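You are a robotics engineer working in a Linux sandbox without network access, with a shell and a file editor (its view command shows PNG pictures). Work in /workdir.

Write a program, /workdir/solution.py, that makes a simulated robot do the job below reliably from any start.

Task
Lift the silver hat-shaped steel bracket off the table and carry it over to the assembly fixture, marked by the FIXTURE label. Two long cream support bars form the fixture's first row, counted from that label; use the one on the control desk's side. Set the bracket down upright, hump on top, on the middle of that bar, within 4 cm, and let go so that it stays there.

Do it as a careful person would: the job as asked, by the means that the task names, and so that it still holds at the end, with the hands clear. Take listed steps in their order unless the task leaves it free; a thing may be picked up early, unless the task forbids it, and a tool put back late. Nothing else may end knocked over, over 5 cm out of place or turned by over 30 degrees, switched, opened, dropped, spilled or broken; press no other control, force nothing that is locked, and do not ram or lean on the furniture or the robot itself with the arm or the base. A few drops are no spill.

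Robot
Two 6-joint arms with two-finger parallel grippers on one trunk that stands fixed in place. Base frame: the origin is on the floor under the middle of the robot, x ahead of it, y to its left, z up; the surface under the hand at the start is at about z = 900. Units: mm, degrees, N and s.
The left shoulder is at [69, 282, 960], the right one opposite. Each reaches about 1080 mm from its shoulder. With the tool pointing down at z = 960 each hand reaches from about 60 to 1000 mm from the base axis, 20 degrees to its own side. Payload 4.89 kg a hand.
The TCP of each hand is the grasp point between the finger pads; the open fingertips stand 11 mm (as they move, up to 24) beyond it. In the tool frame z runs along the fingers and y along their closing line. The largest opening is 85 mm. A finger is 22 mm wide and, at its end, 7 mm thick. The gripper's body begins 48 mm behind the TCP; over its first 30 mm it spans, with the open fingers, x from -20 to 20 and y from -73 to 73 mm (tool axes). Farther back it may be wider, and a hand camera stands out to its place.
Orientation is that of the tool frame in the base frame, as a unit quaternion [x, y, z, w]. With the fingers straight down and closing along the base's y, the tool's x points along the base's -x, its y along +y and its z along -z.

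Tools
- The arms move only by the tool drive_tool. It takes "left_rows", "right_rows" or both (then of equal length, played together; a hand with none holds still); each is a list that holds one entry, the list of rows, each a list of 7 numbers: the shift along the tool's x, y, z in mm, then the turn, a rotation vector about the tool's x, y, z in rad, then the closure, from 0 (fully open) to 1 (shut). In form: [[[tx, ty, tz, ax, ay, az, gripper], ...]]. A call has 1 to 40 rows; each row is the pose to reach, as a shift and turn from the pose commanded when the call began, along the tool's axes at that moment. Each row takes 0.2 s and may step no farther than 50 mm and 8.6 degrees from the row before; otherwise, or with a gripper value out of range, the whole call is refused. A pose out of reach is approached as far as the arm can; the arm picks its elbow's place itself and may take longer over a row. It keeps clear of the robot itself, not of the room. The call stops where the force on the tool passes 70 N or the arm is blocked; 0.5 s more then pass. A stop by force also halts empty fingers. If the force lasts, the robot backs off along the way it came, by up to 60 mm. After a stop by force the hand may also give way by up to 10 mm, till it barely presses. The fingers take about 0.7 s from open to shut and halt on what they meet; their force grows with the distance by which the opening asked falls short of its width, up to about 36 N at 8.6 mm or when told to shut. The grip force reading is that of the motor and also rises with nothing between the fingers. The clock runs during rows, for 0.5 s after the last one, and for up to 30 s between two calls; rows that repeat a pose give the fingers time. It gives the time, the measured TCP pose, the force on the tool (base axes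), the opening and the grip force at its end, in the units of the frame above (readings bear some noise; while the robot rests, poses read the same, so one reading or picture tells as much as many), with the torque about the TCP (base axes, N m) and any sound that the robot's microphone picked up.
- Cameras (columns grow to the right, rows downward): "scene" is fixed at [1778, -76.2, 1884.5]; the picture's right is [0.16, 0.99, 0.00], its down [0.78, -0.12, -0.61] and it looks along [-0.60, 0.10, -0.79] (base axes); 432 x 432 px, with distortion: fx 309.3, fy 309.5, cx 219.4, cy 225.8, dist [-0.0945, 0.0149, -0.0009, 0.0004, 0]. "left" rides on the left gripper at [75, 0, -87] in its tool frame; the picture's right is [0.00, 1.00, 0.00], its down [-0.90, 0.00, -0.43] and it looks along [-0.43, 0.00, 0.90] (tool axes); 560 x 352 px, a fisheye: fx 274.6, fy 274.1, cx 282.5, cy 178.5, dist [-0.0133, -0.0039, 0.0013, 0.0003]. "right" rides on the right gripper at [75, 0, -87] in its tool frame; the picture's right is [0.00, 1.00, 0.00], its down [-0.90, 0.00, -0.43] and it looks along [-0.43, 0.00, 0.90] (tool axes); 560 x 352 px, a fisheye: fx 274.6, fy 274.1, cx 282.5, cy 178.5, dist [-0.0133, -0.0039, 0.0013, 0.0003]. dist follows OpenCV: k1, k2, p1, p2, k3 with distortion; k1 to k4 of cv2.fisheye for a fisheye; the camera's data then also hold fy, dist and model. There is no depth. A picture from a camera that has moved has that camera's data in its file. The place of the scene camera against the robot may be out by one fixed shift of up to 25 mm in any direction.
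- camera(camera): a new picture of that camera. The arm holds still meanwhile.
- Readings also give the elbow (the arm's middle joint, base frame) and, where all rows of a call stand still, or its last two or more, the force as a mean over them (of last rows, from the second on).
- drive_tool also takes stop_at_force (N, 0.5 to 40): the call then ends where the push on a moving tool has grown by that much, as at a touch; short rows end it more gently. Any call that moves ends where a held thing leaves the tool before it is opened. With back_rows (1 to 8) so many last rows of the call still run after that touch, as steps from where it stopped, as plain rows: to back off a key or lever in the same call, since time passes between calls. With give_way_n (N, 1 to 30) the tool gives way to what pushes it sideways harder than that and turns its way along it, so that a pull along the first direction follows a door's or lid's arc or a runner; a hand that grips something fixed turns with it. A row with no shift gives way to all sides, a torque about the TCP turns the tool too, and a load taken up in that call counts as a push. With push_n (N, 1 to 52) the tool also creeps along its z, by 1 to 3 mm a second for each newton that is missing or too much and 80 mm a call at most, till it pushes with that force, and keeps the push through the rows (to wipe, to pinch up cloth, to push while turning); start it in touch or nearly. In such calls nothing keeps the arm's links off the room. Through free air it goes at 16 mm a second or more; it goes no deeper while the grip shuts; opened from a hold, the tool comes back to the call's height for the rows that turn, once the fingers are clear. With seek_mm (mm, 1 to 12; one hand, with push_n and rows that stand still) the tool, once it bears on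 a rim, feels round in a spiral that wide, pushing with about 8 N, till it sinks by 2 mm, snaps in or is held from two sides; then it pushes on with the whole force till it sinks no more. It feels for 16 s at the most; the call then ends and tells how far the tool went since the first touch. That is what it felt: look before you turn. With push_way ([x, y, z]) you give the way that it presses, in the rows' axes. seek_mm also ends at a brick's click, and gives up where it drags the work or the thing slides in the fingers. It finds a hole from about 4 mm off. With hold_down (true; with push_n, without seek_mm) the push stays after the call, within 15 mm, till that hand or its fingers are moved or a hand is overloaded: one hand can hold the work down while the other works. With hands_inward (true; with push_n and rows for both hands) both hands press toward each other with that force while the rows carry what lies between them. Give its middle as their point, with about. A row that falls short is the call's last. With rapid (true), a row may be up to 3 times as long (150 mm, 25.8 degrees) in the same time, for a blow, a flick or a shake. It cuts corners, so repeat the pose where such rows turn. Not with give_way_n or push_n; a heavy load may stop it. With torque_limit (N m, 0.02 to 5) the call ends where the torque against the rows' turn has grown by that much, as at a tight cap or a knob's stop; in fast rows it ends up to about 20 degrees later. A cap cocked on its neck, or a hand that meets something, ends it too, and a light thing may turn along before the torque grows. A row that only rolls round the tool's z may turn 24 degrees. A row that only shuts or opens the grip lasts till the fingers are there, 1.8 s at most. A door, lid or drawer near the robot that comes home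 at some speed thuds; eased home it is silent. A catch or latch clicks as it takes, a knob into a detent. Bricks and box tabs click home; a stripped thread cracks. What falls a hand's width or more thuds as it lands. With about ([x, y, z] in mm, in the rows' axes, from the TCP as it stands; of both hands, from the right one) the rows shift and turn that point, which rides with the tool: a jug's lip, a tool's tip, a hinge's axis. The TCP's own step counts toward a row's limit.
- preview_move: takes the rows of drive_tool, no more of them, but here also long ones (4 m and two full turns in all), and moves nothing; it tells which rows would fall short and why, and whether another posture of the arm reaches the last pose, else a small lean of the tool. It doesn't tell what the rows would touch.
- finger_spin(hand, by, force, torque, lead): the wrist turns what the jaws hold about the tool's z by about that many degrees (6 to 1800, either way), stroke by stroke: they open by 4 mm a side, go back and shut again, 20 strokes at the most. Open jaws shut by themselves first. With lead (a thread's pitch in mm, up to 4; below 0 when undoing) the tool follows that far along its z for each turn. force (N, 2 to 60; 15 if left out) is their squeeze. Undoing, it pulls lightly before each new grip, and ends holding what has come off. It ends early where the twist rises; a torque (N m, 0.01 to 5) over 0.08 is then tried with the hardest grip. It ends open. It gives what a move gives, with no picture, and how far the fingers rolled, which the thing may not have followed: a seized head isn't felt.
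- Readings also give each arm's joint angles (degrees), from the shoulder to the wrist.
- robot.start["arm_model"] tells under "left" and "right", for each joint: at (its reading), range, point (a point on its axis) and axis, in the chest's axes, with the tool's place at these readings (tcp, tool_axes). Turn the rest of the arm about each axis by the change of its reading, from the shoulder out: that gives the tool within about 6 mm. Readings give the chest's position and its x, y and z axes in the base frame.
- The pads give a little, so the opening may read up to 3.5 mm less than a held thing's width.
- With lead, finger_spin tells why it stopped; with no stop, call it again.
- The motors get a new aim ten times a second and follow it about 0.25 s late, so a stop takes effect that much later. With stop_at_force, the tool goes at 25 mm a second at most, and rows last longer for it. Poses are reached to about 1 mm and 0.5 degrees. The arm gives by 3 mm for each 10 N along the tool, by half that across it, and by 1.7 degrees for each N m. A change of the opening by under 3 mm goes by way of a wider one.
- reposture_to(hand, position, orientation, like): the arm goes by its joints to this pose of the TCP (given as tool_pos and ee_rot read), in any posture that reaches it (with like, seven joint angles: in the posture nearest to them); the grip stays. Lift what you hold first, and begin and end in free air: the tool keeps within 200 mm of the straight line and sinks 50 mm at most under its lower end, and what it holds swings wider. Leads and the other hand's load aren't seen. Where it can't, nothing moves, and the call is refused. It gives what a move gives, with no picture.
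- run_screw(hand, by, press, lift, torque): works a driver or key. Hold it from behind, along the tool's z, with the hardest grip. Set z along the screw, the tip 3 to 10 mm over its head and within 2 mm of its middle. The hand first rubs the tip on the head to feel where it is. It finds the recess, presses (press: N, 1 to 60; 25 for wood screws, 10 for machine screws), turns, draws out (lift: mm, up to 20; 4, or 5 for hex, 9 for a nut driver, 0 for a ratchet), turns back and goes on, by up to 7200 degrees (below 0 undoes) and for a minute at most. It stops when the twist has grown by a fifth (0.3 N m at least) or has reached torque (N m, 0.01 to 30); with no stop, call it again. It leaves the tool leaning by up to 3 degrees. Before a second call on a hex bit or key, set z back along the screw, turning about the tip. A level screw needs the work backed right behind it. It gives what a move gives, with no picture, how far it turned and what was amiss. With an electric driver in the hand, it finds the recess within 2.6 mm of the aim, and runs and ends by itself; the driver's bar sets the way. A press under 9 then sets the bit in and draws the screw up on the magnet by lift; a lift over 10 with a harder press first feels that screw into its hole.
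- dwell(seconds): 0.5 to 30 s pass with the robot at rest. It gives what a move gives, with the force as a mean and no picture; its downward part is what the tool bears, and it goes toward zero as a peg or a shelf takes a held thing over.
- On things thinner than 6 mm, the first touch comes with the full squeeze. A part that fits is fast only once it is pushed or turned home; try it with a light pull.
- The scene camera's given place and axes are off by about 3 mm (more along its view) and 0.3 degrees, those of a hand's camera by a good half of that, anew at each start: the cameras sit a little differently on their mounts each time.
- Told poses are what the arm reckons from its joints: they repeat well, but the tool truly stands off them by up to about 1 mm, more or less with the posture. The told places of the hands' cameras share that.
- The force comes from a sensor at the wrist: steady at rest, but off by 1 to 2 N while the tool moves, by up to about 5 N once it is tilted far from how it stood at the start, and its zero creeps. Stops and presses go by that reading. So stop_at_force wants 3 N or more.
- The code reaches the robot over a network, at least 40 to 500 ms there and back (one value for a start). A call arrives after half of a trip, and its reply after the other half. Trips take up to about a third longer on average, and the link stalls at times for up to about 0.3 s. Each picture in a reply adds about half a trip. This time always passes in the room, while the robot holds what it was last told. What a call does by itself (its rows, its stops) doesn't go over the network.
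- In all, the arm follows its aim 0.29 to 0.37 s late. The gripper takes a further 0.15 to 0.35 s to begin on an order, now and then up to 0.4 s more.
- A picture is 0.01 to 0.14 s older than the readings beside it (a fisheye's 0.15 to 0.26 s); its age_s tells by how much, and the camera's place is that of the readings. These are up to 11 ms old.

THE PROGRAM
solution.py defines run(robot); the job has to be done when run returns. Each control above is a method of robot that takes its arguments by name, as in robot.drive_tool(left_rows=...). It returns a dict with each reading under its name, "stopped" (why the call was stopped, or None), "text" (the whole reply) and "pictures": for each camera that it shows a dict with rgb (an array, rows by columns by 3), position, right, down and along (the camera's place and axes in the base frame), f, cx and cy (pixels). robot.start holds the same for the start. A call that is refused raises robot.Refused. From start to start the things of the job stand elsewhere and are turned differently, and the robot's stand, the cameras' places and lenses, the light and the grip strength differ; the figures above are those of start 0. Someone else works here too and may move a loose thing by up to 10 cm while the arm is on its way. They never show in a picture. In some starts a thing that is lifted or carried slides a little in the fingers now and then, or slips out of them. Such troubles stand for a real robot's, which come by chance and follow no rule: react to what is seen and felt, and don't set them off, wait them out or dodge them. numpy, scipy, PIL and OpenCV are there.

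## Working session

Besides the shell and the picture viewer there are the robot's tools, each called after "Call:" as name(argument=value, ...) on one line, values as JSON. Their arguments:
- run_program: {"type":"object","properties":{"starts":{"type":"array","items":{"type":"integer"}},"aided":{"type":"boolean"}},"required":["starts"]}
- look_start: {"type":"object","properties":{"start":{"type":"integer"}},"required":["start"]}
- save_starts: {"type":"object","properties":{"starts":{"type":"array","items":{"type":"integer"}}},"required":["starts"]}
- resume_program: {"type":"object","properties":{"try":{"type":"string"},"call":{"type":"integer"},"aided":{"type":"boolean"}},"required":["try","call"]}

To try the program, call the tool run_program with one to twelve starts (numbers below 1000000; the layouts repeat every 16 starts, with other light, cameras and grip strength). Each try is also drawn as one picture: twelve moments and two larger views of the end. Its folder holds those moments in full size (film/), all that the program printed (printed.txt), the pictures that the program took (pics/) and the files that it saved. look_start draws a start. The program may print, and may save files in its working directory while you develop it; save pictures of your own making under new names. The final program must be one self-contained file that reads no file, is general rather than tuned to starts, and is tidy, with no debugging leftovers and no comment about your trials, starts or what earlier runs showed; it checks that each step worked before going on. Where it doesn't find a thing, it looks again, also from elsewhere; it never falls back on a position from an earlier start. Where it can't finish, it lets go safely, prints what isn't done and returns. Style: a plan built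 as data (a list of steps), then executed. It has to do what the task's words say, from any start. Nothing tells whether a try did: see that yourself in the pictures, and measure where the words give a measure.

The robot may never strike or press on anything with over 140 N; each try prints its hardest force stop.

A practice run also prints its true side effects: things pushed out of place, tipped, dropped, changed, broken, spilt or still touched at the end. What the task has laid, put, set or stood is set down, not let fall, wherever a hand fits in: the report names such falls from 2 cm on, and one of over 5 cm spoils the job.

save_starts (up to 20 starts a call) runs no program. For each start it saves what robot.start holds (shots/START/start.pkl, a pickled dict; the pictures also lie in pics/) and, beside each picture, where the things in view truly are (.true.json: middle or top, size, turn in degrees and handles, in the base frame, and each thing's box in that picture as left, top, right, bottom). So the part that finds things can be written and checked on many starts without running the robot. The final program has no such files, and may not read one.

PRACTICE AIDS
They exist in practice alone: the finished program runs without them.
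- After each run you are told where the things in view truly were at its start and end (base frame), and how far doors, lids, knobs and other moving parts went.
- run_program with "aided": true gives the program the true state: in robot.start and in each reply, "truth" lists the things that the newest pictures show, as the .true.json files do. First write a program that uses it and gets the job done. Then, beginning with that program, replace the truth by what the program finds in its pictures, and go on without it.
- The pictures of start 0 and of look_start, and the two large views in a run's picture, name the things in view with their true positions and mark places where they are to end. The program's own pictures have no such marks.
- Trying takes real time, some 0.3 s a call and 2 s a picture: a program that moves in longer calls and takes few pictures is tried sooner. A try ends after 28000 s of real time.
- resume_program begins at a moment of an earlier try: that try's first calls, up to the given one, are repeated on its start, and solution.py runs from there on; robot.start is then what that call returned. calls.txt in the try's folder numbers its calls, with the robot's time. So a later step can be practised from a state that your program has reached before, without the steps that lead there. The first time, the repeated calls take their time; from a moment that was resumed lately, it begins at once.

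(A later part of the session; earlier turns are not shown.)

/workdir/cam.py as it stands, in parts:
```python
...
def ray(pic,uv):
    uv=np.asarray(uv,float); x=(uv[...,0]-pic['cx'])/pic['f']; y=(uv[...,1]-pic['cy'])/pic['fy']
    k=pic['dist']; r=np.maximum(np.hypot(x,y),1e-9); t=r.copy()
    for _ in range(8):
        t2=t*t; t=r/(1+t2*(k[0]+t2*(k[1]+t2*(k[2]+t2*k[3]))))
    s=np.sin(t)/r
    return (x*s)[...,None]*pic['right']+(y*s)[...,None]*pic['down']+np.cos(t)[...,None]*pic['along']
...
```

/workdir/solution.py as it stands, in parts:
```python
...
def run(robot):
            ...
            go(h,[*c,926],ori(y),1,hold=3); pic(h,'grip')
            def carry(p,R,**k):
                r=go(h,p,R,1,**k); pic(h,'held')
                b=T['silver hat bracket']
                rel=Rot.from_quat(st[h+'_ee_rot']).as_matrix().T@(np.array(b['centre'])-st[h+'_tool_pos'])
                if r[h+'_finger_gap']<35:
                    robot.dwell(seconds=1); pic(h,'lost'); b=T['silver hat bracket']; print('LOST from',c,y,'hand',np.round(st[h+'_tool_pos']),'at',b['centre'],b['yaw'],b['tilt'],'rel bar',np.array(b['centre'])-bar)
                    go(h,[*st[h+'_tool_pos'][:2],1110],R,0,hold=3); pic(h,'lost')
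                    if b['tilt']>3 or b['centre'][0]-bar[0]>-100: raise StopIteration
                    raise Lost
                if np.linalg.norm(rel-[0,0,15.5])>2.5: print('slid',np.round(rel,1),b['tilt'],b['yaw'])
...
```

View /workdir/a.png

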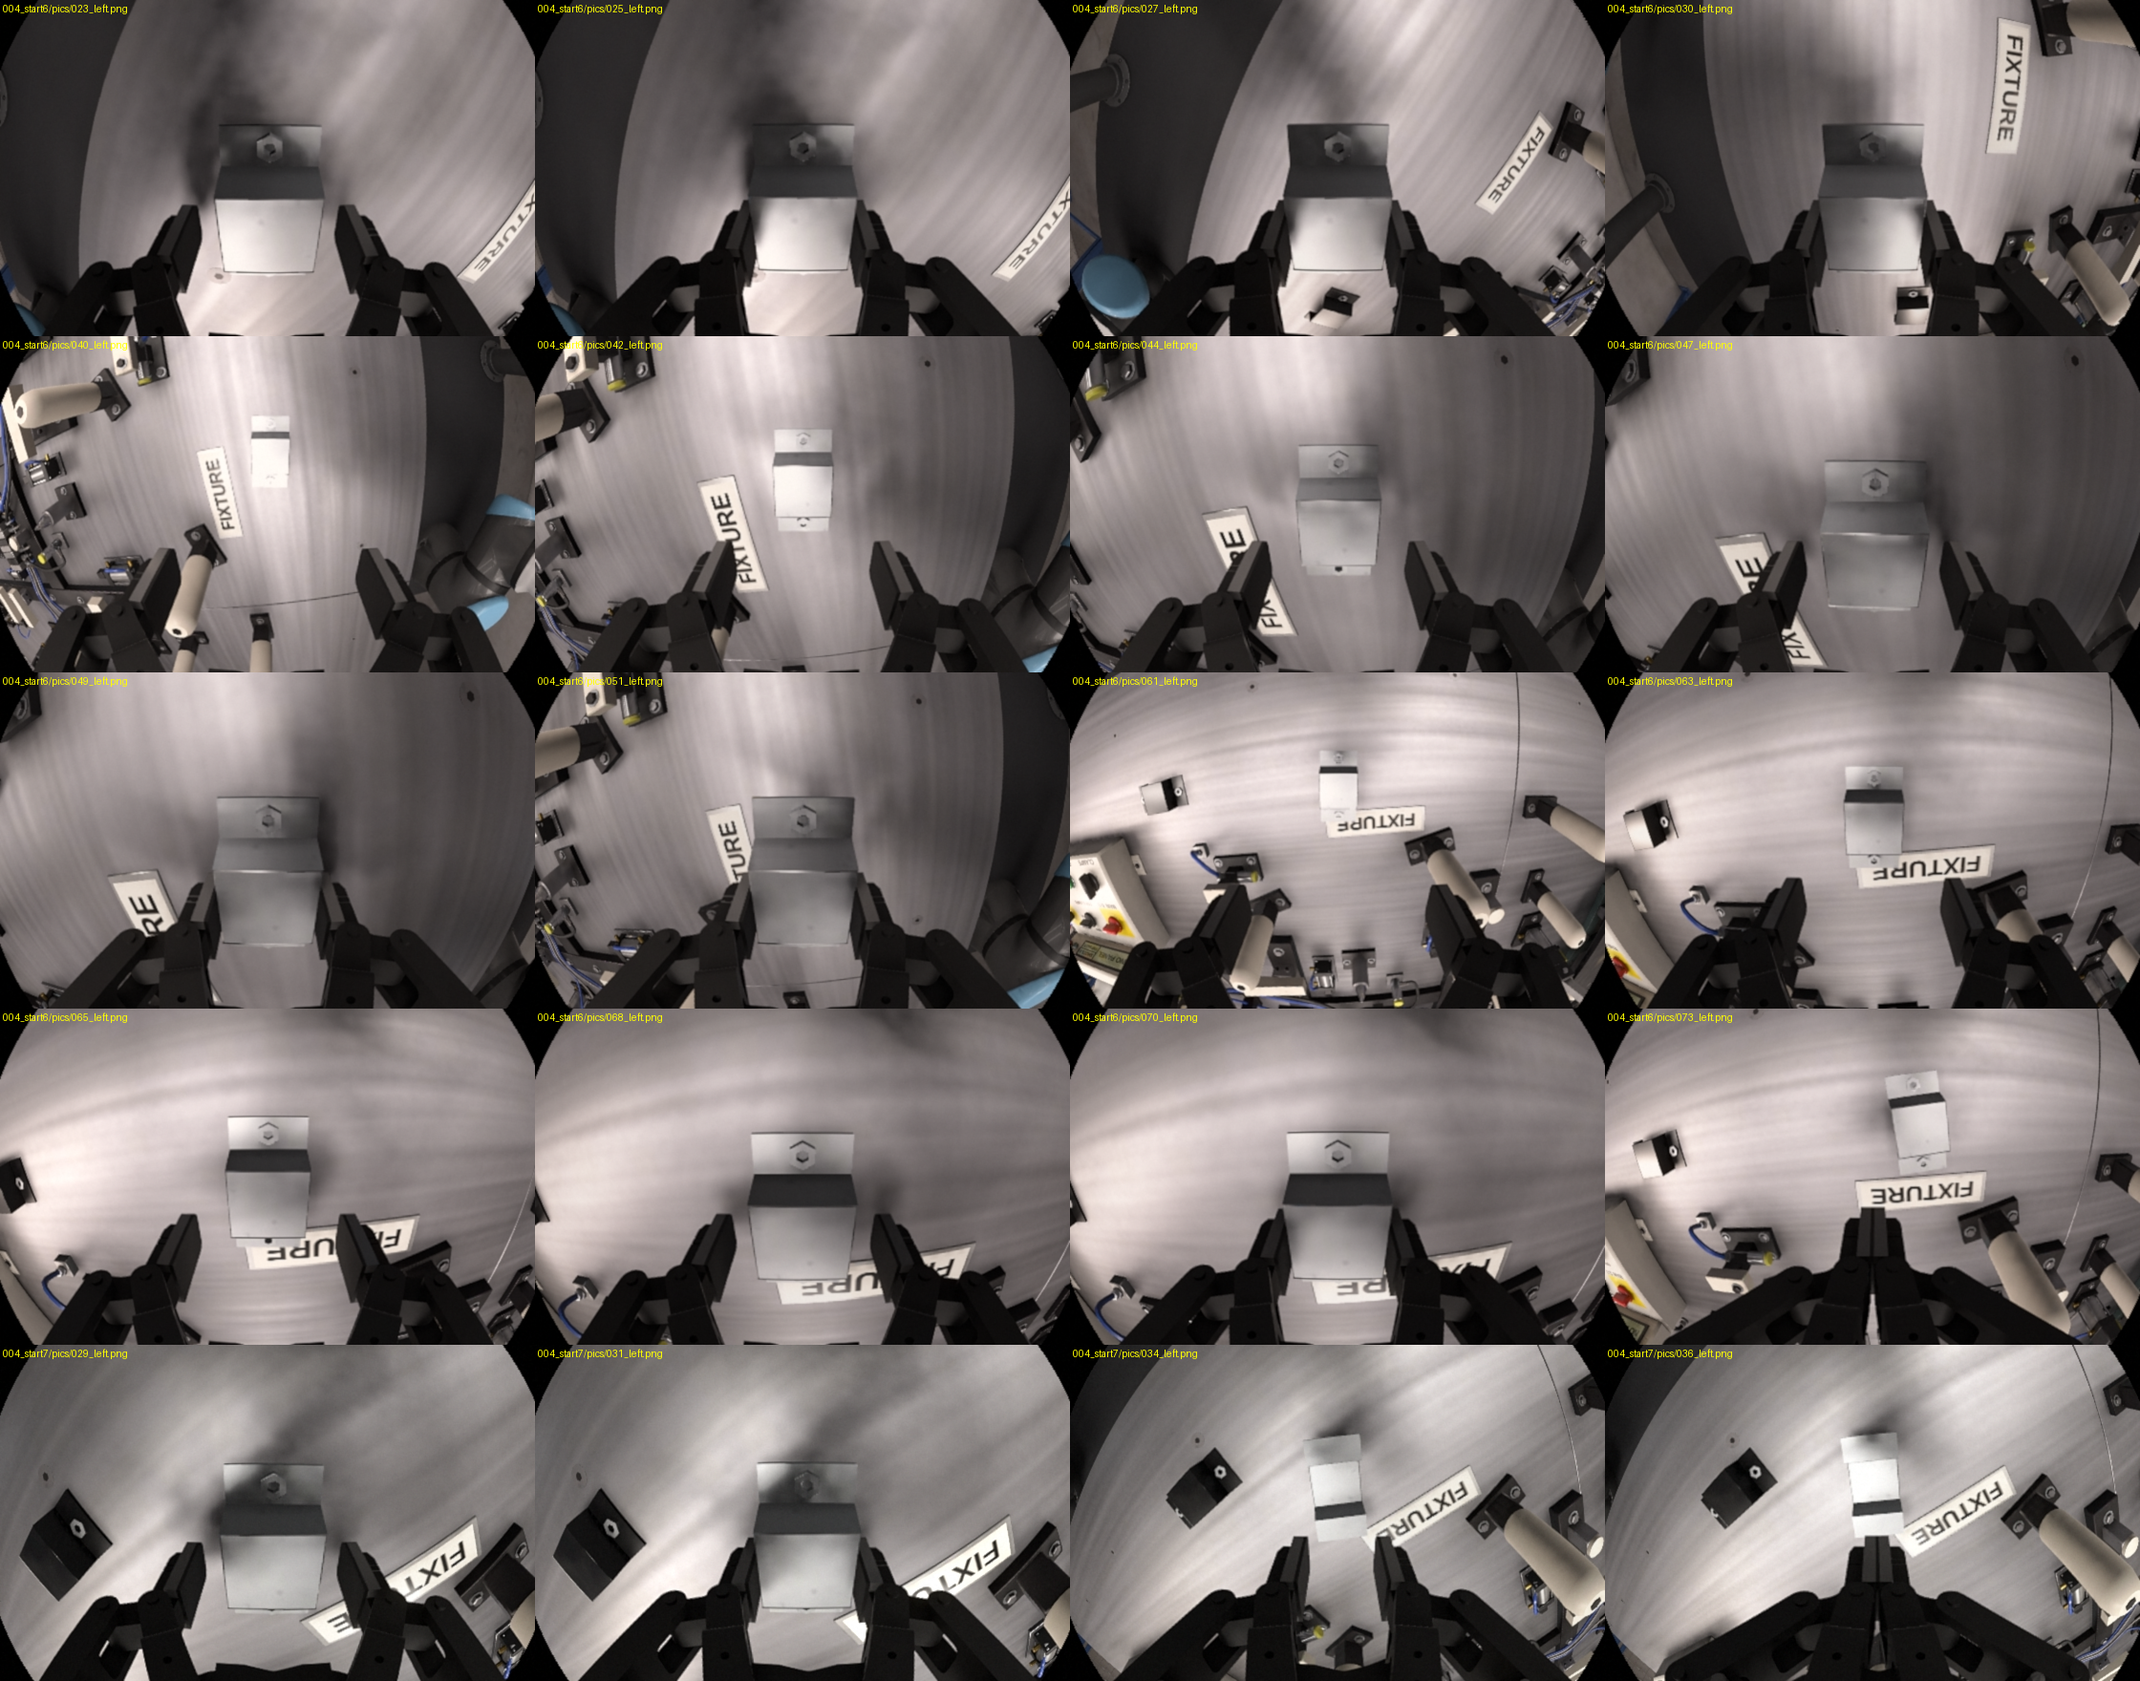

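```bash
cd /workdir; cp solution.py explore2.py; cat > stress.py <<'E'
import numpy as np, pickle, time
from scipy.spatial.transform import Rotation as Rot
MODE='@MODE@'
DOWN=np.diag([-1.,1,-1])
def ori(yaw,lean=0,roll=0): return Rot.from_euler('x',roll,degrees=True).as_matrix()@Rot.from_euler('z',yaw,degrees=True).as_matrix()@Rot.from_euler('y',-lean,degrees=True).as_matrix()@DOWN
class Lost(Exception): pass
def run(robot):
    st=dict(robot.start); T={}; full=open('full.txt','w'); h='left'
    def upd(r):
        st.update(r)
        for t in r.get('truth',[]): T[t['name']]=t
        return r
    upd(robot.start)
    def rows(h,p,R,g,step=40):
        p0=np.array(st[h+'_tool_pos']);R0=Rot.from_quat(st[h+'_ee_rot']).as_matrix()
        d=R0.T@(np.array(p)-p0); w=Rot.from_matrix(R0.T@R).as_rotvec()
        n=int(max(1,np.ceil(np.linalg.norm(d)/step),np.ceil(np.degrees(np.linalg.norm(w))/8)))
        return [[*(d*(i/n)),*(w*(i/n)),g] for i in range(1,n+1)]
    def go(h,p,R,g=0,step=40,hold=0,**k):
        rr=rows(h,p,R,g,step=step); rr=rr+[rr[-1]]*hold
        r=upd(robot.drive_tool(**{h+'_rows':[rr]},**k))
        b=T.get('silver hat bracket',dict(centre=0,yaw=0,tilt=0))
        print(r['clock'],h,np.round(p).astype(int),'->',r[h+'_tool_pos'],(r['stopped'] or '')[:50],'gap',r[h+'_finger_gap'],r[h+'_grasp_force'],r[h+'_wrist_force'],'B',b['centre'],b['yaw'],b['tilt'],r.get('heard'),file=full)
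        if r['stopped'] and 'blocked' in r['stopped']: print(r['text']); raise StopIteration
        return r
    def pic(): upd(robot.camera(camera=h))
    def br():
        b=T['silver hat bracket']; y=(b['yaw']+(90 if MODE.startswith('wall') else 0)+110)%180-110
        c=np.array(b['centre'][:2]); 
        if MODE.startswith('zed'): c=c+24*ori(y)[:2,0]
        return c,y
    zg={'wall':930,'wallsoft':930,'zed':924.5,'edge':926,'edgesoft':926,'edgehigh':931}[MODE]
    G={'edgesoft':0.53,'wallsoft':0.47}.get(MODE,1); O=.1 if MODE.startswith('wall') else .22
    try:
        go('right',[400,-300,1450],ori(0)); go(h,[300,120,1220],ori(0)); pic()
        F=np.array(T['assembly fixture']['top']); bar=F+[-300,-186,5]; home=bar[:2]+[-400,200]
        for cyc in range(4):
          try:
            for _ in range(4):
                c,y=br(); go(h,[*c,1020],ori(y),O)
                go(h,[*c,960],ori(y),O,hold=4)
                if np.linalg.norm(br()[0]-c)>3: go(h,[*c,1020],ori(y),O); continue
                r=go(h,[*c,zg],ori(y),O,stop_at_force=8)
                if r['stopped']: print('TOUCH',r[h+'_tool_pos'])
                if np.linalg.norm(br()[0]-c)>3: go(h,[*c,1020],ori(y),O); continue
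                break
            r=go(h,[*c,zg],ori(y),G,hold=3); pic(); t0=r['clock']; out=[r[h+'_finger_gap'],r[h+'_grasp_force']]
            def rel(): return Rot.from_quat(st[h+'_ee_rot']).as_matrix().T@(np.array(T['silver hat bracket']['centre'])-st[h+'_tool_pos'])
            last=[rel()]
            def carry(p,R):
                r=go(h,p,R,G); b=T['silver hat bracket']
                if r[h+'_finger_gap']<35 or np.linalg.norm(rel())>50:
                    upd(robot.dwell(seconds=1)); pic(); b=T['silver hat bracket']; print(cyc,out,'LOST t',round(r['clock']-t0,1),b['centre'],b['yaw'],b['tilt'])
                    go(h,[*st[h+'_tool_pos'][:2],1110],R,0,hold=3); pic()
                    if b['tilt']>3 or b['centre'][0]-bar[0]>-290: raise StopIteration
                    raise Lost
                if np.linalg.norm(rel()-last[0])>2.5 or b['tilt']>2: out.append((round(r['clock']-t0,1),[int(v) for v in np.round(rel())],b['tilt'],r[h+'_finger_gap'])); last[0]=rel()
            carry([*c,1040],ori(y))
            for d,yy in [((0,0),-30),((30,-100),0),((-30,60),-40),((30,-100),0),((0,0),-20)]: carry([*(home+d),1040],ori(yy))
            pic()
            carry([*home,955],ori(-20))
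            go(h,[*home,920],ori(-20),G,stop_at_force=4); p=np.array(st[h+'_tool_pos'])
            go(h,p,ori(-20),O,hold=3); go(h,p+[0,0,100],ori(-20),O); print(cyc,out,'ok')
          except Lost: pass
    except StopIteration: pass
    full.close()
E
sed 's/@MODE@/wall/' stress.py > solution.py
```

```text
(no output)
```

Call:
run_program(starts=[0,1,6,7], aided=true)

```text
start 0: the program ran to its end; ended at 115 s after 67 calls; force stops 0; side effects: none; picture: runs/005_start0/film.png
truly, at the start (base frame, mm): silver hat bracket middle [400.0, 250.0, 911.0], turned 5.0 degrees; assembly fixture top [1070.0, 180.0, 970.0], turned -90.0 degrees; fixture clamp switch middle [533.0, -290.0, 988.0], turned to 0.0 degrees (shut 0.0, open 90.0); black hat bracket middle [360.0, -37.0, 911.0], turned -90.0 degrees; main switch middle [625.0, -290.0, 988.0], turned to 90.0 degrees (shut 0.0, open 90.0); front right clamp arm middle [770.0, -182.0, 1136.0], turned to 115.0 degrees (shut 0.0, open 115.0); gun test button middle [533.0, -390.0, 983.0], slid to -0.0 (shut 0.0, open 4.0); far clamp switch middle [625.0, -390.0, 988.0], turned to 90.0 degrees (shut 0.0, open 90.0); front left clamp arm middle [770.0, 542.0, 1136.0], turned to 115.0 degrees (shut 0.0, open 115.0); reset button middle [533.0, -490.0, 983.0], slid to -0.0 (shut 0.0, open 4.0); emergency stop button middle [625.0, -490.0, 1001.0], slid to 0.0 (shut 0.0, open 8.0)
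truly, at the end (base frame, mm): silver hat bracket middle [370.0, 193.0, 911.0], turned 70.0 degrees; assembly fixture top [1070.0, 180.0, 970.0], turned -90.0 degrees; black hat bracket middle [360.0, -37.0, 911.0], turned -90.0 degrees
truly, parts that move: fixture clamp switch turns from 0 (shut) to 90 (open) degrees: 0 at the start, 0 to 0 on the way, 0 at the end; main switch turns from 0 (shut) to 90 (open) degrees: 90 at the start, 90 to 90 on the way, 90 at the end; front right clamp arm turns from 0 (shut) to 115 (open) degrees: 115 at the start, 115 to 115 on the way, 115 at the end; gun test button slides from 0 (shut) to 4 (open) mm: -0 at the start, -0 to -0 on the way, -0 at the end; far clamp switch turns from 0 (shut) to 90 (open) degrees: 90 at the start, 90 to 90 on the way, 90 at the end; front left clamp arm turns from 0 (shut) to 115 (open) degrees: 115 at the start, 115 to 115 on the way, 115 at the end; reset button slides from 0 (shut) to 4 (open) mm: -0 at the start, -0 to -0 on the way, -0 at the end; emergency stop button slides from 0 (shut) to 8 (open) mm: 0 at the start, 0 to 0 on the way, 0 at the end
0 [48.4, 35.2] ok
1 [48.4, 35.8] ok
2 [48.7, 35.7] ok
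3 [48.7, 35.1] ok

start 1: the program ran to its end; ended at 30 s after 18 calls; force stops 0; side effects: bracket tipped; picture: runs/005_start1/film.png
truly, at the start (base frame, mm): silver hat bracket middle [297.0, 197.0, 911.0], turned -76.0 degrees; assembly fixture top [1070.0, 180.0, 970.0], turned -90.0 degrees; black hat bracket middle [360.0, -60.0, 911.0], turned -90.0 degrees; fixture clamp switch middle [533.0, -290.0, 988.0], turned to 0.0 degrees (shut 0.0, open 90.0); front left clamp arm middle [770.0, 542.0, 1136.0], turned to 115.0 degrees (shut 0.0, open 115.0); main switch middle [625.0, -290.0, 988.0], turned to 90.0 degrees (shut 0.0, open 90.0); front right clamp arm middle [770.0, -182.0, 1136.0], turned to 115.0 degrees (shut 0.0, open 115.0); gun test button middle [533.0, -390.0, 983.0], slid to -0.0 (shut 0.0, open 4.0)
truly, at the end (base frame, mm): silver hat bracket middle [317.0, 128.0, 911.0], turned -116.0 degrees; assembly fixture top [1070.0, 180.0, 970.0], turned -90.0 degrees; black hat bracket middle [360.0, -60.0, 911.0], turned -90.0 degrees; fixture clamp switch middle [533.0, -290.0, 988.0], turned to 0.0 degrees (shut 0.0, open 90.0)
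truly, parts that move: fixture clamp switch turns from 0 (shut) to 90 (open) degrees: 0 at the start, 0 to 0 on the way, 0 at the end; front left clamp arm turns from 0 (shut) to 115 (open) degrees: 115 at the start, 115 to 115 on the way, 115 at the end; main switch turns from 0 (shut) to 90 (open) degrees: 90 at the start, 90 to 90 on the way, 90 at the end; front right clamp arm turns from 0 (shut) to 115 (open) degrees: 115 at the start, 115 to 115 on the way, 115 at the end; gun test button slides from 0 (shut) to 4 (open) mm: -0 at the start, -0 to -0 on the way, -0 at the end
0 [48.4, 35.0] LOST t 6.8 [317.0, 128.0, 911.0] -116.0 180

start 6: the program ran to its end; ended at 71 s after 46 calls; force stops 0; side effects: silver hat bracket was let fall 5 cm into its place; picture: runs/005_start6/film.png
truly, at the start (base frame, mm): silver hat bracket middle [273.0, 104.0, 911.0], turned -61.0 degrees; assembly fixture top [1020.0, 180.0, 970.0], turned -90.0 degrees; fixture clamp switch middle [483.0, -290.0, 988.0], turned to 0.0 degrees (shut 0.0, open 90.0); front right clamp arm middle [720.0, -183.0, 1136.0], turned to 115.0 degrees (shut 0.0, open 115.0); main switch middle [575.0, -290.0, 988.0], turned to 90.0 degrees (shut 0.0, open 90.0); front left clamp arm middle [720.0, 542.0, 1136.0], turned to 115.0 degrees (shut 0.0, open 115.0); black hat bracket middle [384.0, -120.0, 911.0], turned -90.0 degrees; gun test button middle [483.0, -390.0, 983.0], slid to -0.0 (shut 0.0, open 4.0); far clamp switch middle [575.0, -390.0, 988.0], turned to 90.0 degrees (shut 0.0, open 90.0); reset button middle [483.0, -490.0, 983.0], slid to -0.0 (shut 0.0, open 4.0); emergency stop button middle [575.0, -490.0, 1001.0], slid to 0.0 (shut 0.0,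 open 8.0)
truly, at the end (base frame, mm): silver hat bracket middle [326.0, 79.0, 911.0], turned -83.0 degrees; assembly fixture top [1020.0, 180.0, 970.0], turned -90.0 degrees; black hat bracket middle [384.0, -120.0, 911.0], turned -90.0 degrees; fixture clamp switch middle [483.0, -290.0, 988.0], turned to 0.0 degrees (shut 0.0, open 90.0)
truly, parts that move: fixture clamp switch turns from 0 (shut) to 90 (open) degrees: 0 at the start, 0 to 0 on the way, 0 at the end; front right clamp arm turns from 0 (shut) to 115 (open) degrees: 115 at the start, 115 to 115 on the way, 115 at the end; main switch turns from 0 (shut) to 90 (open) degrees: 90 at the start, 90 to 90 on the way, 90 at the end; front left clamp arm turns from 0 (shut) to 115 (open) degrees: 115 at the start, 115 to 115 on the way, 115 at the end; gun test button slides from 0 (shut) to 4 (open) mm: -0 at the start, -0 to -0 on the way, -0 at the end; far clamp switch turns from 0 (shut) to 90 (open) degrees: 90 at the start, 90 to 90 on the way, 90 at the end; reset button slides from 0 (shut) to 4 (open) mm: -0 at the start, -0 to -0 on the way, -0 at the end; emergency stop button slides from 0 (shut) to 8 (open) mm: 0 at the start, 0 to 0 on the way, 0 at the end
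0 [48.8, 34.6] LOST t 2.7 [379.0, 100.0, 911.0] -72.0 0
1 [48.8, 34.8] LOST t 2.9 [326.0, 83.0, 911.0] -66.0 0
2 [48.8, 34.4] LOST t 2.7 [321.0, 77.0, 911.0] -75.0 0
3 [48.4, 34.7] LOST t 2.7 [326.0, 79.0, 911.0] -83.0 0

start 7: the program ran to its end; ended at 107 s after 59 calls; force stops 0; side effects: none; picture: runs/005_start7/film.png
truly, at the start (base frame, mm): silver hat bracket middle [414.0, 7.0, 911.0], turned 149.0 degrees; assembly fixture top [1020.0, 130.0, 970.0], turned -90.0 degrees; front right clamp arm middle [720.0, -233.0, 1136.0], turned to 115.0 degrees (shut 0.0, open 115.0); main switch middle [575.0, -340.0, 988.0], turned to 90.0 degrees (shut 0.0, open 90.0); fixture clamp switch middle [483.0, -340.0, 988.0], turned to 0.0 degrees (shut 0.0, open 90.0); far clamp switch middle [575.0, -440.0, 988.0], turned to 90.0 degrees (shut 0.0, open 90.0); gun test button middle [483.0, -440.0, 983.0], slid to -0.0 (shut 0.0, open 4.0); emergency stop button middle [575.0, -540.0, 1001.0], slid to 0.0 (shut 0.0, open 8.0); front left clamp arm middle [720.0, 492.0, 1136.0], turned to 115.0 degrees (shut 0.0, open 115.0); reset button middle [483.0, -540.0, 983.0], slid to -0.0 (shut 0.0, open 4.0); sponge middle [850.0, -370.0, 916.0]; air valve lever middle [530.0, -641.0, 1069.0], turned to 90.0 degrees (shut 0.0, open 90.0); middle right clamp arm middle [1020.0, -233.0, 1136.0], turned to 115.0 degrees (shut 0.0, open 115.0); black hat bracket middle [310.0, -39.0, 911.0], turned -90.0 degrees; degreaser bottle middle [820.0, -610.0, 1035.0], turned 110.0 degrees; degreaser bottle trigger middle [832.0, -645.0, 1125.0], turned to -0.0 degrees (shut 0.0, open 20.0)
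truly, at the end (base frame, mm): silver hat bracket middle [335.0, 86.0, 911.0], turned 69.0 degrees; assembly fixture top [1020.0, 130.0, 970.0], turned -90.0 degrees; black hat bracket middle [310.0, -39.0, 911.0], turned -90.0 degrees; fixture clamp switch middle [483.0, -340.0, 988.0], turned to 0.0 degrees (shut 0.0, open 90.0)
truly, parts that move: front right clamp arm turns from 0 (shut) to 115 (open) degrees: 115 at the start, 115 to 115 on the way, 115 at the end; main switch turns from 0 (shut) to 90 (open) degrees: 90 at the start, 90 to 90 on the way, 90 at the end; fixture clamp switch turns from 0 (shut) to 90 (open) degrees: 0 at the start, 0 to 0 on the way, 0 at the end; far clamp switch turns from 0 (shut) to 90 (open) degrees: 90 at the start, 90 to 90 on the way, 90 at the end; gun test button slides from 0 (shut) to 4 (open) mm: -0 at the start, -0 to -0 on the way, -0 at the end; emergency stop button slides from 0 (shut) to 8 (open) mm: 0 at the start, 0 to 0 on the way, 0 at the end; front left clamp arm turns from 0 (shut) to 115 (open) degrees: 115 at the start, 115 to 115 on the way, 115 at the end; reset button slides from 0 (shut) to 4 (open) mm: -0 at the start, -0 to -0 on the way, -0 at the end
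0 [48.4, 26.6, (10.9, [0, 0, 22], 0, 47.3)] ok
1 [48.4, 26.9] LOST t 2.9 [319.0, 144.0, 911.0] 70.0 0
2 [48.1, 26.4, (8.4, [0, 1, 25], 0, 46.0), (11.1, [0, 0, 28], 0, 44.5), (15.0, [0, 0, 43], 0, 43.7)] ok
3 [48.4, 26.6] LOST t 10.7 [335.0, 86.0, 911.0] 69.0 0
```

```bash
cd /workdir; cut -c1-220 runs/005_start6/full.txt | sed -n 3,22p; echo; cut -c1-220 runs/005_start7/full.txt | sed -n 6,60p; sed 's/@MODE@/zed/' stress.py > solution.py
```

```text
7.2 left [ 273  104 1020] -> [271.5, 103.3, 1020.1]  gap 76.4 0.1 [-0.1, -0.9, -0.1] B [273.0, 104.0, 911.0] -61.0 0 None
9.2 left [273 104 960] -> [273.3, 103.7, 960.0]  gap 76.4 0.0 [0.6, -0.4, 0.1] B [372.0, 96.0, 911.0] -66.0 0 None
10.5 left [ 273  104 1020] -> [272.9, 104.3, 1020.0]  gap 76.4 0.0 [0.5, -0.8, -0.7] B [372.0, 96.0, 911.0] -66.0 0 None
12.0 left [ 372   96 1020] -> [372.6, 95.2, 1019.7]  gap 76.4 0.0 [0.2, -0.8, 0.2] B [372.0, 96.0, 911.0] -66.0 0 None
14.1 left [372  96 960] -> [371.5, 96.1, 960.0]  gap 76.4 0.1 [-0.3, -0.3, -0.2] B [372.0, 96.0, 911.0] -66.0 0 None
16.1 left [372  96 930] -> [372.1, 96.5, 930.2]  gap 76.4 0.0 [0.5, 0.0, -0.5] B [372.0, 96.0, 911.0] -66.0 0 None
18.4 left [372  96 930] -> [371.6, 95.6, 930.2]  gap 48.8 34.6 [0.3, 0.0, -0.3] B [372.0, 96.0, 911.0] -66.0 0 None
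21.1 left [ 372   96 1040] -> [371.6, 95.9, 1040.5] stopped in row 3 (left hand): the held thing left  gap 0.0 27.6 [-0.1, -0.5, -0.2] B [379.0, 100.0, 911.0] -72.0 0 None
25.1 left [ 372   96 1110] -> [371.4, 96.1, 1110.0]  gap 85.2 0.0 [0.2, -0.1, -0.7] B [379.0, 100.0, 911.0] -72.0 0 None
27.1 left [ 379  100 1020] -> [379.1, 100.0, 1019.9]  gap 77.2 0.1 [0.1, -0.7, 0.6] B [379.0, 100.0, 911.0] -72.0 0 None
29.2 left [379 100 960] -> [378.5, 99.9, 959.8]  gap 77.2 0.0 [-0.3, -0.2, -0.1] B [379.0, 100.0, 911.0] -72.0 0 None
31.3 left [379 100 930] -> [378.7, 99.9, 929.8]  gap 77.2 0.0 [0.9, -0.2, 0.6] B [379.0, 100.0, 911.0] -72.0 0 None
33.5 left [379 100 930] -> [380.0, 99.6, 930.0]  gap 48.8 34.8 [-0.2, 0.3, -0.1] B [380.0, 99.0, 911.0] -72.0 0 None
36.4 left [ 379  100 1040] -> [379.0, 100.7, 1040.0] stopped in row 3 (left hand): the held thing left  gap 0.0 27.6 [0.5, -0.3, -0.4] B [326.0, 83.0, 911.0] -66.0 0 None
40.5 left [ 379  101 1110] -> [378.4, 100.8, 1110.2]  gap 84.8 0.1 [0.6, -0.3, -0.4] B [326.0, 83.0, 911.0] -66.0 0 None
42.4 left [ 326   83 1020] -> [326.3, 83.4, 1019.4]  gap 76.8 0.0 [0.8, -0.4, 0.1] B [326.0, 83.0, 911.0] -66.0 0 None
44.5 left [326  83 960] -> [325.8, 82.4, 960.4]  gap 76.8 0.0 [0.4, -0.2, -0.4] B [326.0, 83.0, 911.0] -66.0 0 None
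46.5 left [326  83 930] -> [325.9, 82.7, 930.3]  gap 76.8 0.0 [0.0, -0.6, -0.1] B [326.0, 83.0, 911.0] -66.0 0 None
48.8 left [326  83 930] -> [326.0, 83.2, 929.4]  gap 48.8 34.4 [0.8, -0.1, 0.0] B [326.0, 83.0, 911.0] -66.0 0 None
51.5 left [ 326   83 1040] -> [325.6, 82.9, 1040.2] stopped in row 3 (left hand): the held thing left  gap 0.0 27.4 [0.4, -0.7, 0.3] B [321.0, 77.0, 911.0] -75.0 0 None

15.5 left [414   7 930] -> [413.7, 7.7, 930.3]  gap 48.4 26.6 [0.4, -0.6, 0.6] B [413.0, 7.0, 911.0] 149.0 0 None
17.7 left [ 414    7 1040] -> [413.8, 7.0, 1039.3]  gap 48.4 26.8 [0.4, 0.2, -1.2] B [414.0, 7.0, 1020.0] 149.0 0 None
21.2 left [ 320  144 1040] -> [320.9, 143.7, 1040.7]  gap 48.4 26.4 [0.4, -0.7, -0.5] B [321.0, 144.0, 1022.0] 60.0 0 None
24.0 left [ 350   44 1040] -> [349.9, 44.0, 1039.5]  gap 47.3 27.0 [0.2, 0.0, -0.7] B [350.0, 44.0, 1018.0] 90.0 1 None
26.4 left [ 290  204 1040] -> [289.5, 203.9, 1040.7]  gap 47.3 26.8 [0.4, -0.5, -1.4] B [289.0, 204.0, 1019.0] 50.0 0 None
28.4 left [ 350   44 1040] -> [350.0, 43.8, 1040.3]  gap 47.3 26.8 [0.5, 0.1, -0.4] B [350.0, 44.0, 1018.0] 90.0 1 None
30.1 left [ 320  144 1040] -> [320.2, 144.1, 1040.6]  gap 47.3 27.0 [0.3, -0.4, -0.8] B [320.0, 144.0, 1019.0] 70.0 1 None
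32.3 left [320 144 955] -> [319.6, 144.0, 954.9]  gap 47.3 26.5 [0.5, 0.0, -0.7] B [319.0, 144.0, 933.0] 70.0 0 None
34.6 left [320 144 920] -> [320.3, 144.0, 933.0] stopped in row 1 (left hand): the force on the too gap 47.3 26.8 [1.0, -0.1, 1.2] B [320.0, 144.0, 911.0] 70.0 0 None
37.0 left [320 144 933] -> [320.2, 144.0, 933.0]  gap 76.4 0.1 [0.3, -0.1, 0.5] B [320.0, 144.0, 911.0] 70.0 0 None
38.7 left [ 320  144 1033] -> [320.6, 144.2, 1033.1]  gap 76.4 0.0 [-0.7, -0.5, 0.2] B [320.0, 144.0, 911.0] 70.0 0 None
39.9 left [ 320  144 1020] -> [319.6, 143.9, 1019.5]  gap 76.4 0.0 [0.0, 0.1, 0.9] B [320.0, 144.0, 911.0] 70.0 0 None
42.1 left [320 144 960] -> [319.7, 144.5, 960.1]  gap 76.4 0.0 [0.3, -0.1, 1.0] B [320.0, 144.0, 911.0] 70.0 0 None
44.4 left [320 144 930] -> [320.4, 143.4, 930.2]  gap 76.4 0.0 [0.6, -0.2, 0.6] B [320.0, 144.0, 911.0] 70.0 0 None
46.9 left [320 144 930] -> [319.7, 144.5, 930.4]  gap 48.4 26.9 [0.1, -0.5, -0.1] B [320.0, 144.0, 911.0] 70.0 0 None
49.8 left [ 320  144 1040] -> [319.8, 143.6, 1039.5] stopped in row 3 (left hand): the held thing left  gap 0.0 21.6 [0.4, -0.7, 0.0] B [319.0, 144.0, 911.0] 70.0 0 None
54.3 left [ 320  144 1110] -> [320.0, 143.8, 1110.3]  gap 85.3 0.2 [0.4, -0.5, 0.2] B [319.0, 144.0, 911.0] 70.0 0 None
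56.6 left [ 319  144 1020] -> [318.3, 144.1, 1020.0]  gap 77.2 0.0 [0.6, 0.2, 0.5] B [319.0, 144.0, 911.0] 70.0 0 None
58.8 left [319 144 960] -> [319.2, 143.7, 960.0]  gap 77.2 0.0 [0.1, -0.1, 0.0] B [319.0, 144.0, 911.0] 70.0 0 None
61.1 left [319 144 930] -> [319.3, 144.4, 929.6]  gap 77.2 0.2 [0.6, -0.2, 0.8] B [319.0, 144.0, 911.0] 70.0 0 None
63.5 left [319 144 930] -> [319.1, 143.2, 930.8]  gap 48.1 26.4 [-0.4, -0.7, 2.8] B [319.0, 143.0, 911.0] 70.0 0 None
65.8 left [ 319  144 1040] -> [318.8, 144.7, 1038.8]  gap 48.1 26.6 [0.7, -0.4, -1.4] B [319.0, 144.0, 1019.0] 70.0 0 None
67.2 left [ 320  144 1040] -> [320.5, 143.8, 1041.0]  gap 48.1 26.7 [0.2, -0.1, -1.0] B [320.0, 144.0, 1021.0] 60.0 0 None
69.2 left [ 350   44 1040] -> [349.6, 43.6, 1039.0]  gap 48.1 26.4 [0.1, 0.0, -0.7] B [350.0, 44.0, 1019.0] 90.0 0 None
71.9 left [ 290  204 1040] -> [288.5, 203.6, 1040.8]  gap 46.0 26.2 [0.6, -0.1, -0.8] B [289.0, 204.0, 1016.0] 51.0 0 None
74.6 left [ 350   44 1040] -> [351.1, 44.2, 1039.3]  gap 44.5 26.5 [0.2, 0.1, -1.1] B [351.0, 44.0, 1011.0] 90.0 0 None
76.3 left [ 320  144 1040] -> [319.5, 143.7, 1039.4]  gap 44.5 25.9 [0.2, -0.6, -0.7] B [320.0, 144.0, 1012.0] 70.0 0 None
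78.5 left [320 144 955] -> [319.6, 144.8, 956.3]  gap 43.7 0.1 [0.6, -0.2, 0.8] B [320.0, 145.0, 913.0] 70.0 0 None
79.7 left [320 144 920] -> [319.6, 144.9, 956.2] stopped in row 1 (left hand): the held thing left  gap 0.0 21.5 [0.4, -0.3, 0.0] B [320.0, 145.0, 911.0] 70.0 0 None
81.5 left [320 145 956] -> [319.6, 144.8, 956.2]  gap 77.2 0.0 [0.5, 0.1, 0.1] B [320.0, 145.0, 911.0] 70.0 0 None
83.2 left [ 320  145 1056] -> [319.7, 144.9, 1056.2]  gap 77.2 0.0 [0.0, -0.2, -0.6] B [320.0, 145.0, 911.0] 70.0 0 None
84.4 left [ 320  145 1020] -> [320.1, 145.1, 1020.4]  gap 77.2 0.0 [0.6, -0.3, 0.2] B [320.0, 145.0, 911.0] 70.0 0 None
86.7 left [320 145 960] -> [320.1, 145.4, 959.4]  gap 77.2 0.1 [0.7, -0.7, 0.4] B [320.0, 145.0, 911.0] 70.0 0 None
88.9 left [320 145 930] -> [319.7, 145.0, 930.2]  gap 77.2 0.0 [-0.1, 0.1, 0.5] B [320.0, 145.0, 911.0] 70.0 0 None
91.4 left [320 145 930] -> [319.6, 145.0, 930.4]  gap 48.4 26.6 [0.7, 0.5, 0.2] B [320.0, 145.0, 911.0] 70.0 0 None
93.7 left [ 320  145 1040] -> [319.8, 144.7, 1040.0]  gap 48.4 26.4 [0.6, 0.3, -0.9] B [320.0, 145.0, 1020.0] 70.0 0 None
95.1 left [ 320  144 1040] -> [319.8, 144.0, 1039.4]  gap 48.4 26.9 [0.2, 0.0, -0.8] B [320.0, 144.0, 1020.0] 60.0 1 None
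97.0 left [ 350   44 1040] -> [350.3, 43.9, 1040.2]  gap 48.4 26.5 [0.4, 0.4, -0.8] B [350.0, 44.0, 1021.0] 90.0 1 None
99.2 left [ 290  204 1040] -> [290.0, 204.0, 1039.8]  gap 48.4 26.6 [0.8, -0.5, -0.9] B [290.0, 204.0, 1020.0] 50.0 0 None
102.1 left [ 350   44 1040] -> [349.9, 43.5, 1039.6] stopped in row 5 (left hand): the held thing left  gap 0.0 21.9 [0.5, -0.3, -0.3] B [335.0, 86.0, 911.0] 69.0 0 thud
106.6 left [ 350   44 1110] -> [349.9, 43.5, 1110.4]  gap 84.8 0.1 [0.6, 0.1, -0.1] B [335.0, 86.0, 911.0] 69.0 0 None
```

Call:
run_program(starts=[1,6,7], aided=true)

```text
start 1: the program ran to its end; ended at 105 s after 64 calls; force stops 0; side effects: none; picture: runs/006_start1/film.png
truly, at the start (base frame, mm): silver hat bracket middle [297.0, 197.0, 911.0], turned -76.0 degrees; assembly fixture top [1070.0, 180.0, 970.0], turned -90.0 degrees; black hat bracket middle [360.0, -60.0, 911.0], turned -90.0 degrees; fixture clamp switch middle [533.0, -290.0, 988.0], turned to 0.0 degrees (shut 0.0, open 90.0); front left clamp arm middle [770.0, 542.0, 1136.0], turned to 115.0 degrees (shut 0.0, open 115.0); main switch middle [625.0, -290.0, 988.0], turned to 90.0 degrees (shut 0.0, open 90.0); front right clamp arm middle [770.0, -182.0, 1136.0], turned to 115.0 degrees (shut 0.0, open 115.0); gun test button middle [533.0, -390.0, 983.0], slid to -0.0 (shut 0.0, open 4.0)
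truly, at the end (base frame, mm): silver hat bracket middle [424.0, 108.0, 911.0], turned 11.0 degrees; assembly fixture top [1070.0, 180.0, 970.0], turned -90.0 degrees; black hat bracket middle [360.0, -60.0, 911.0], turned -90.0 degrees
truly, parts that move: fixture clamp switch turns from 0 (shut) to 90 (open) degrees: 0 at the start, 0 to 0 on the way, 0 at the end; front left clamp arm turns from 0 (shut) to 115 (open) degrees: 115 at the start, 115 to 115 on the way, 115 at the end; main switch turns from 0 (shut) to 90 (open) degrees: 90 at the start, 90 to 90 on the way, 90 at the end; front right clamp arm turns from 0 (shut) to 115 (open) degrees: 115 at the start, 115 to 115 on the way, 115 at the end; gun test button slides from 0 (shut) to 4 (open) mm: -0 at the start, -0 to -0 on the way, -0 at the end
0 [44.0, 35.0, (8.0, [-24, 0, 17], 8, 44.0), (10.0, [-24, 0, 17], 8, 44.0), (11.5, [-25, 0, 20], 12, 44.0), (13.3, [-24, 0, 19], 12, 44.0)] ok
1 [44.0, 34.7, (7.0, [-24, 0, 16], 7, 44.0), (9.1, [-24, 1, 17], 7, 44.0), (10.6, [-24, 0, 16], 7, 44.0), (12.4, [-24, 1, 17], 7, 44.0)] ok
2 [44.0, 34.6] LOST t 9.5 [386.0, 162.0, 911.0] -40.0 0
3 [44.0, 34.5, (9.0, [-24, 0, 17], 7, 44.0)] LOST t 11.0 [424.0, 108.0, 911.0] 11.0 0

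start 6: the program ran to its end; ended at 45 s after 28 calls; force stops 0; side effects: bracket tipped; bracket was dropped, not set down; silver hat bracket was let fall 6 cm into its place; picture: runs/006_start6/film.png
truly, at the start (base frame, mm): silver hat bracket middle [273.0, 104.0, 911.0], turned -61.0 degrees; assembly fixture top [1020.0, 180.0, 970.0], turned -90.0 degrees; fixture clamp switch middle [483.0, -290.0, 988.0], turned to 0.0 degrees (shut 0.0, open 90.0); front right clamp arm middle [720.0, -183.0, 1136.0], turned to 115.0 degrees (shut 0.0, open 115.0); main switch middle [575.0, -290.0, 988.0], turned to 90.0 degrees (shut 0.0, open 90.0); front left clamp arm middle [720.0, 542.0, 1136.0], turned to 115.0 degrees (shut 0.0, open 115.0); black hat bracket middle [384.0, -120.0, 911.0], turned -90.0 degrees; gun test button middle [483.0, -390.0, 983.0], slid to -0.0 (shut 0.0, open 4.0); far clamp switch middle [575.0, -390.0, 988.0], turned to 90.0 degrees (shut 0.0, open 90.0); reset button middle [483.0, -490.0, 983.0], slid to -0.0 (shut 0.0, open 4.0); emergency stop button middle [575.0, -490.0, 1001.0], slid to 0.0 (shut 0.0, open 8.0)
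truly, at the end (base frame, mm): silver hat bracket middle [352.0, 111.0, 911.0], turned 64.0 degrees; assembly fixture top [1020.0, 180.0, 970.0], turned -90.0 degrees; black hat bracket middle [384.0, -120.0, 911.0], turned -90.0 degrees
truly, parts that move: fixture clamp switch turns from 0 (shut) to 90 (open) degrees: 0 at the start, 0 to 0 on the way, 0 at the end; front right clamp arm turns from 0 (shut) to 115 (open) degrees: 115 at the start, 115 to 115 on the way, 115 at the end; main switch turns from 0 (shut) to 90 (open) degrees: 90 at the start, 90 to 90 on the way, 90 at the end; front left clamp arm turns from 0 (shut) to 115 (open) degrees: 115 at the start, 115 to 115 on the way, 115 at the end; gun test button slides from 0 (shut) to 4 (open) mm: -0 at the start, -0 to -0 on the way, -0 at the end; far clamp switch turns from 0 (shut) to 90 (open) degrees: 90 at the start, 90 to 90 on the way, 90 at the end; reset button slides from 0 (shut) to 4 (open) mm: -0 at the start, -0 to -0 on the way, -0 at the end; emergency stop button slides from 0 (shut) to 8 (open) mm: 0 at the start, 0 to 0 on the way, 0 at the end
0 [44.0, 34.2, (1.9, [-24, -1, 15], 4, 44.0), (3.6, [-24, 0, 15], 4, 44.0)] LOST t 6.2 [368.0, 105.0, 911.0] 10.0 0
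1 [44.0, 34.6] LOST t 2.8 [352.0, 111.0, 911.0] 64.0 180

start 7: the program ran to its end; ended at 101 s after 57 calls; force stops 0; side effects: none; picture: runs/006_start7/film.png
truly, at the start (base frame, mm): silver hat bracket middle [414.0, 7.0, 911.0], turned 149.0 degrees; assembly fixture top [1020.0, 130.0, 970.0], turned -90.0 degrees; front right clamp arm middle [720.0, -233.0, 1136.0], turned to 115.0 degrees (shut 0.0, open 115.0); main switch middle [575.0, -340.0, 988.0], turned to 90.0 degrees (shut 0.0, open 90.0); fixture clamp switch middle [483.0, -340.0, 988.0], turned to 0.0 degrees (shut 0.0, open 90.0); far clamp switch middle [575.0, -440.0, 988.0], turned to 90.0 degrees (shut 0.0, open 90.0); gun test button middle [483.0, -440.0, 983.0], slid to -0.0 (shut 0.0, open 4.0); emergency stop button middle [575.0, -540.0, 1001.0], slid to 0.0 (shut 0.0, open 8.0); front left clamp arm middle [720.0, 492.0, 1136.0], turned to 115.0 degrees (shut 0.0, open 115.0); reset button middle [483.0, -540.0, 983.0], slid to -0.0 (shut 0.0, open 4.0); sponge middle [850.0, -370.0, 916.0]; air valve lever middle [530.0, -641.0, 1069.0], turned to 90.0 degrees (shut 0.0, open 90.0); middle right clamp arm middle [1020.0, -233.0, 1136.0], turned to 115.0 degrees (shut 0.0, open 115.0); black hat bracket middle [310.0, -39.0, 911.0], turned -90.0 degrees; degreaser bottle middle [820.0, -610.0, 1035.0], turned 110.0 degrees; degreaser bottle trigger middle [832.0, -645.0, 1125.0], turned to -0.0 degrees (shut 0.0, open 20.0)
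truly, at the end (base frame, mm): silver hat bracket middle [340.0, 103.0, 911.0], turned 159.0 degrees; assembly fixture top [1020.0, 130.0, 970.0], turned -90.0 degrees; black hat bracket middle [310.0, -39.0, 911.0], turned -90.0 degrees; fixture clamp switch middle [483.0, -340.0, 988.0], turned to 0.0 degrees (shut 0.0, open 90.0)
truly, parts that move: front right clamp arm turns from 0 (shut) to 115 (open) degrees: 115 at the start, 115 to 115 on the way, 115 at the end; main switch turns from 0 (shut) to 90 (open) degrees: 90 at the start, 90 to 90 on the way, 90 at the end; fixture clamp switch turns from 0 (shut) to 90 (open) degrees: 0 at the start, 0 to 0 on the way, 0 at the end; far clamp switch turns from 0 (shut) to 90 (open) degrees: 90 at the start, 90 to 90 on the way, 90 at the end; gun test button slides from 0 (shut) to 4 (open) mm: -0 at the start, -0 to -0 on the way, -0 at the end; emergency stop button slides from 0 (shut) to 8 (open) mm: 0 at the start, 0 to 0 on the way, 0 at the end; front left clamp arm turns from 0 (shut) to 115 (open) degrees: 115 at the start, 115 to 115 on the way, 115 at the end; reset button slides from 0 (shut) to 4 (open) mm: -0 at the start, -0 to -0 on the way, -0 at the end
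0 [43.9, 26.4] ok
1 [43.9, 27.0] LOST t 2.8 [343.0, 133.0, 911.0] 160.0 0
2 [43.9, 26.8, (2.3, [-25, 0, 16], 4, 43.9), (3.7, [-24, 0, 15], 4, 43.9), (5.6, [-25, 0, 15], 4, 43.9), (7.9, [-25, 0, 15], 4, 43.9), (10.0, [-24, 0, 15], 4, 43.9), (11.6, [-25, 0, 15], 4, 43.9), (13.9, [-25, 0, 15], 4, 43.9)] ok
3 [43.9, 27.0, (2.3, [-24, 0, 15], 3, 43.9), (3.8, [-25, 0, 15], 3, 43.9)] LOST t 6.1 [340.0, 103.0, 911.0] 159.0 0
```

```bash
cd /workdir; python3 - <<'E'
s=open('stress.py').read()
s=s.replace("            carry([*c,1040],ori(y))\n","            carry([*c,990],ori(y),step=8)\n")
s=s.replace("def carry(p,R):","def carry(p,R,**k):").replace("r=go(h,p,R,G); b=T","r=go(h,p,R,G,**k); b=T")
s=s.replace("for d,yy in [((0,0),-30),((30,-100),0),((-30,60),-40),((30,-100),0),((0,0),-20)]: carry([*(home+d),1040],ori(yy))","for d,yy in [((30,-100),0),((-30,60),-40),((0,0),-20)]: carry([*(home+d),990],ori(yy))")
s=s.replace("range(4):\n          try","range(8):\n          try")
open('stress.py','w').write(s)
E
sed 's/@MODE@/edgesoft/' stress.py > solution.py
```

```text
(no output)
```

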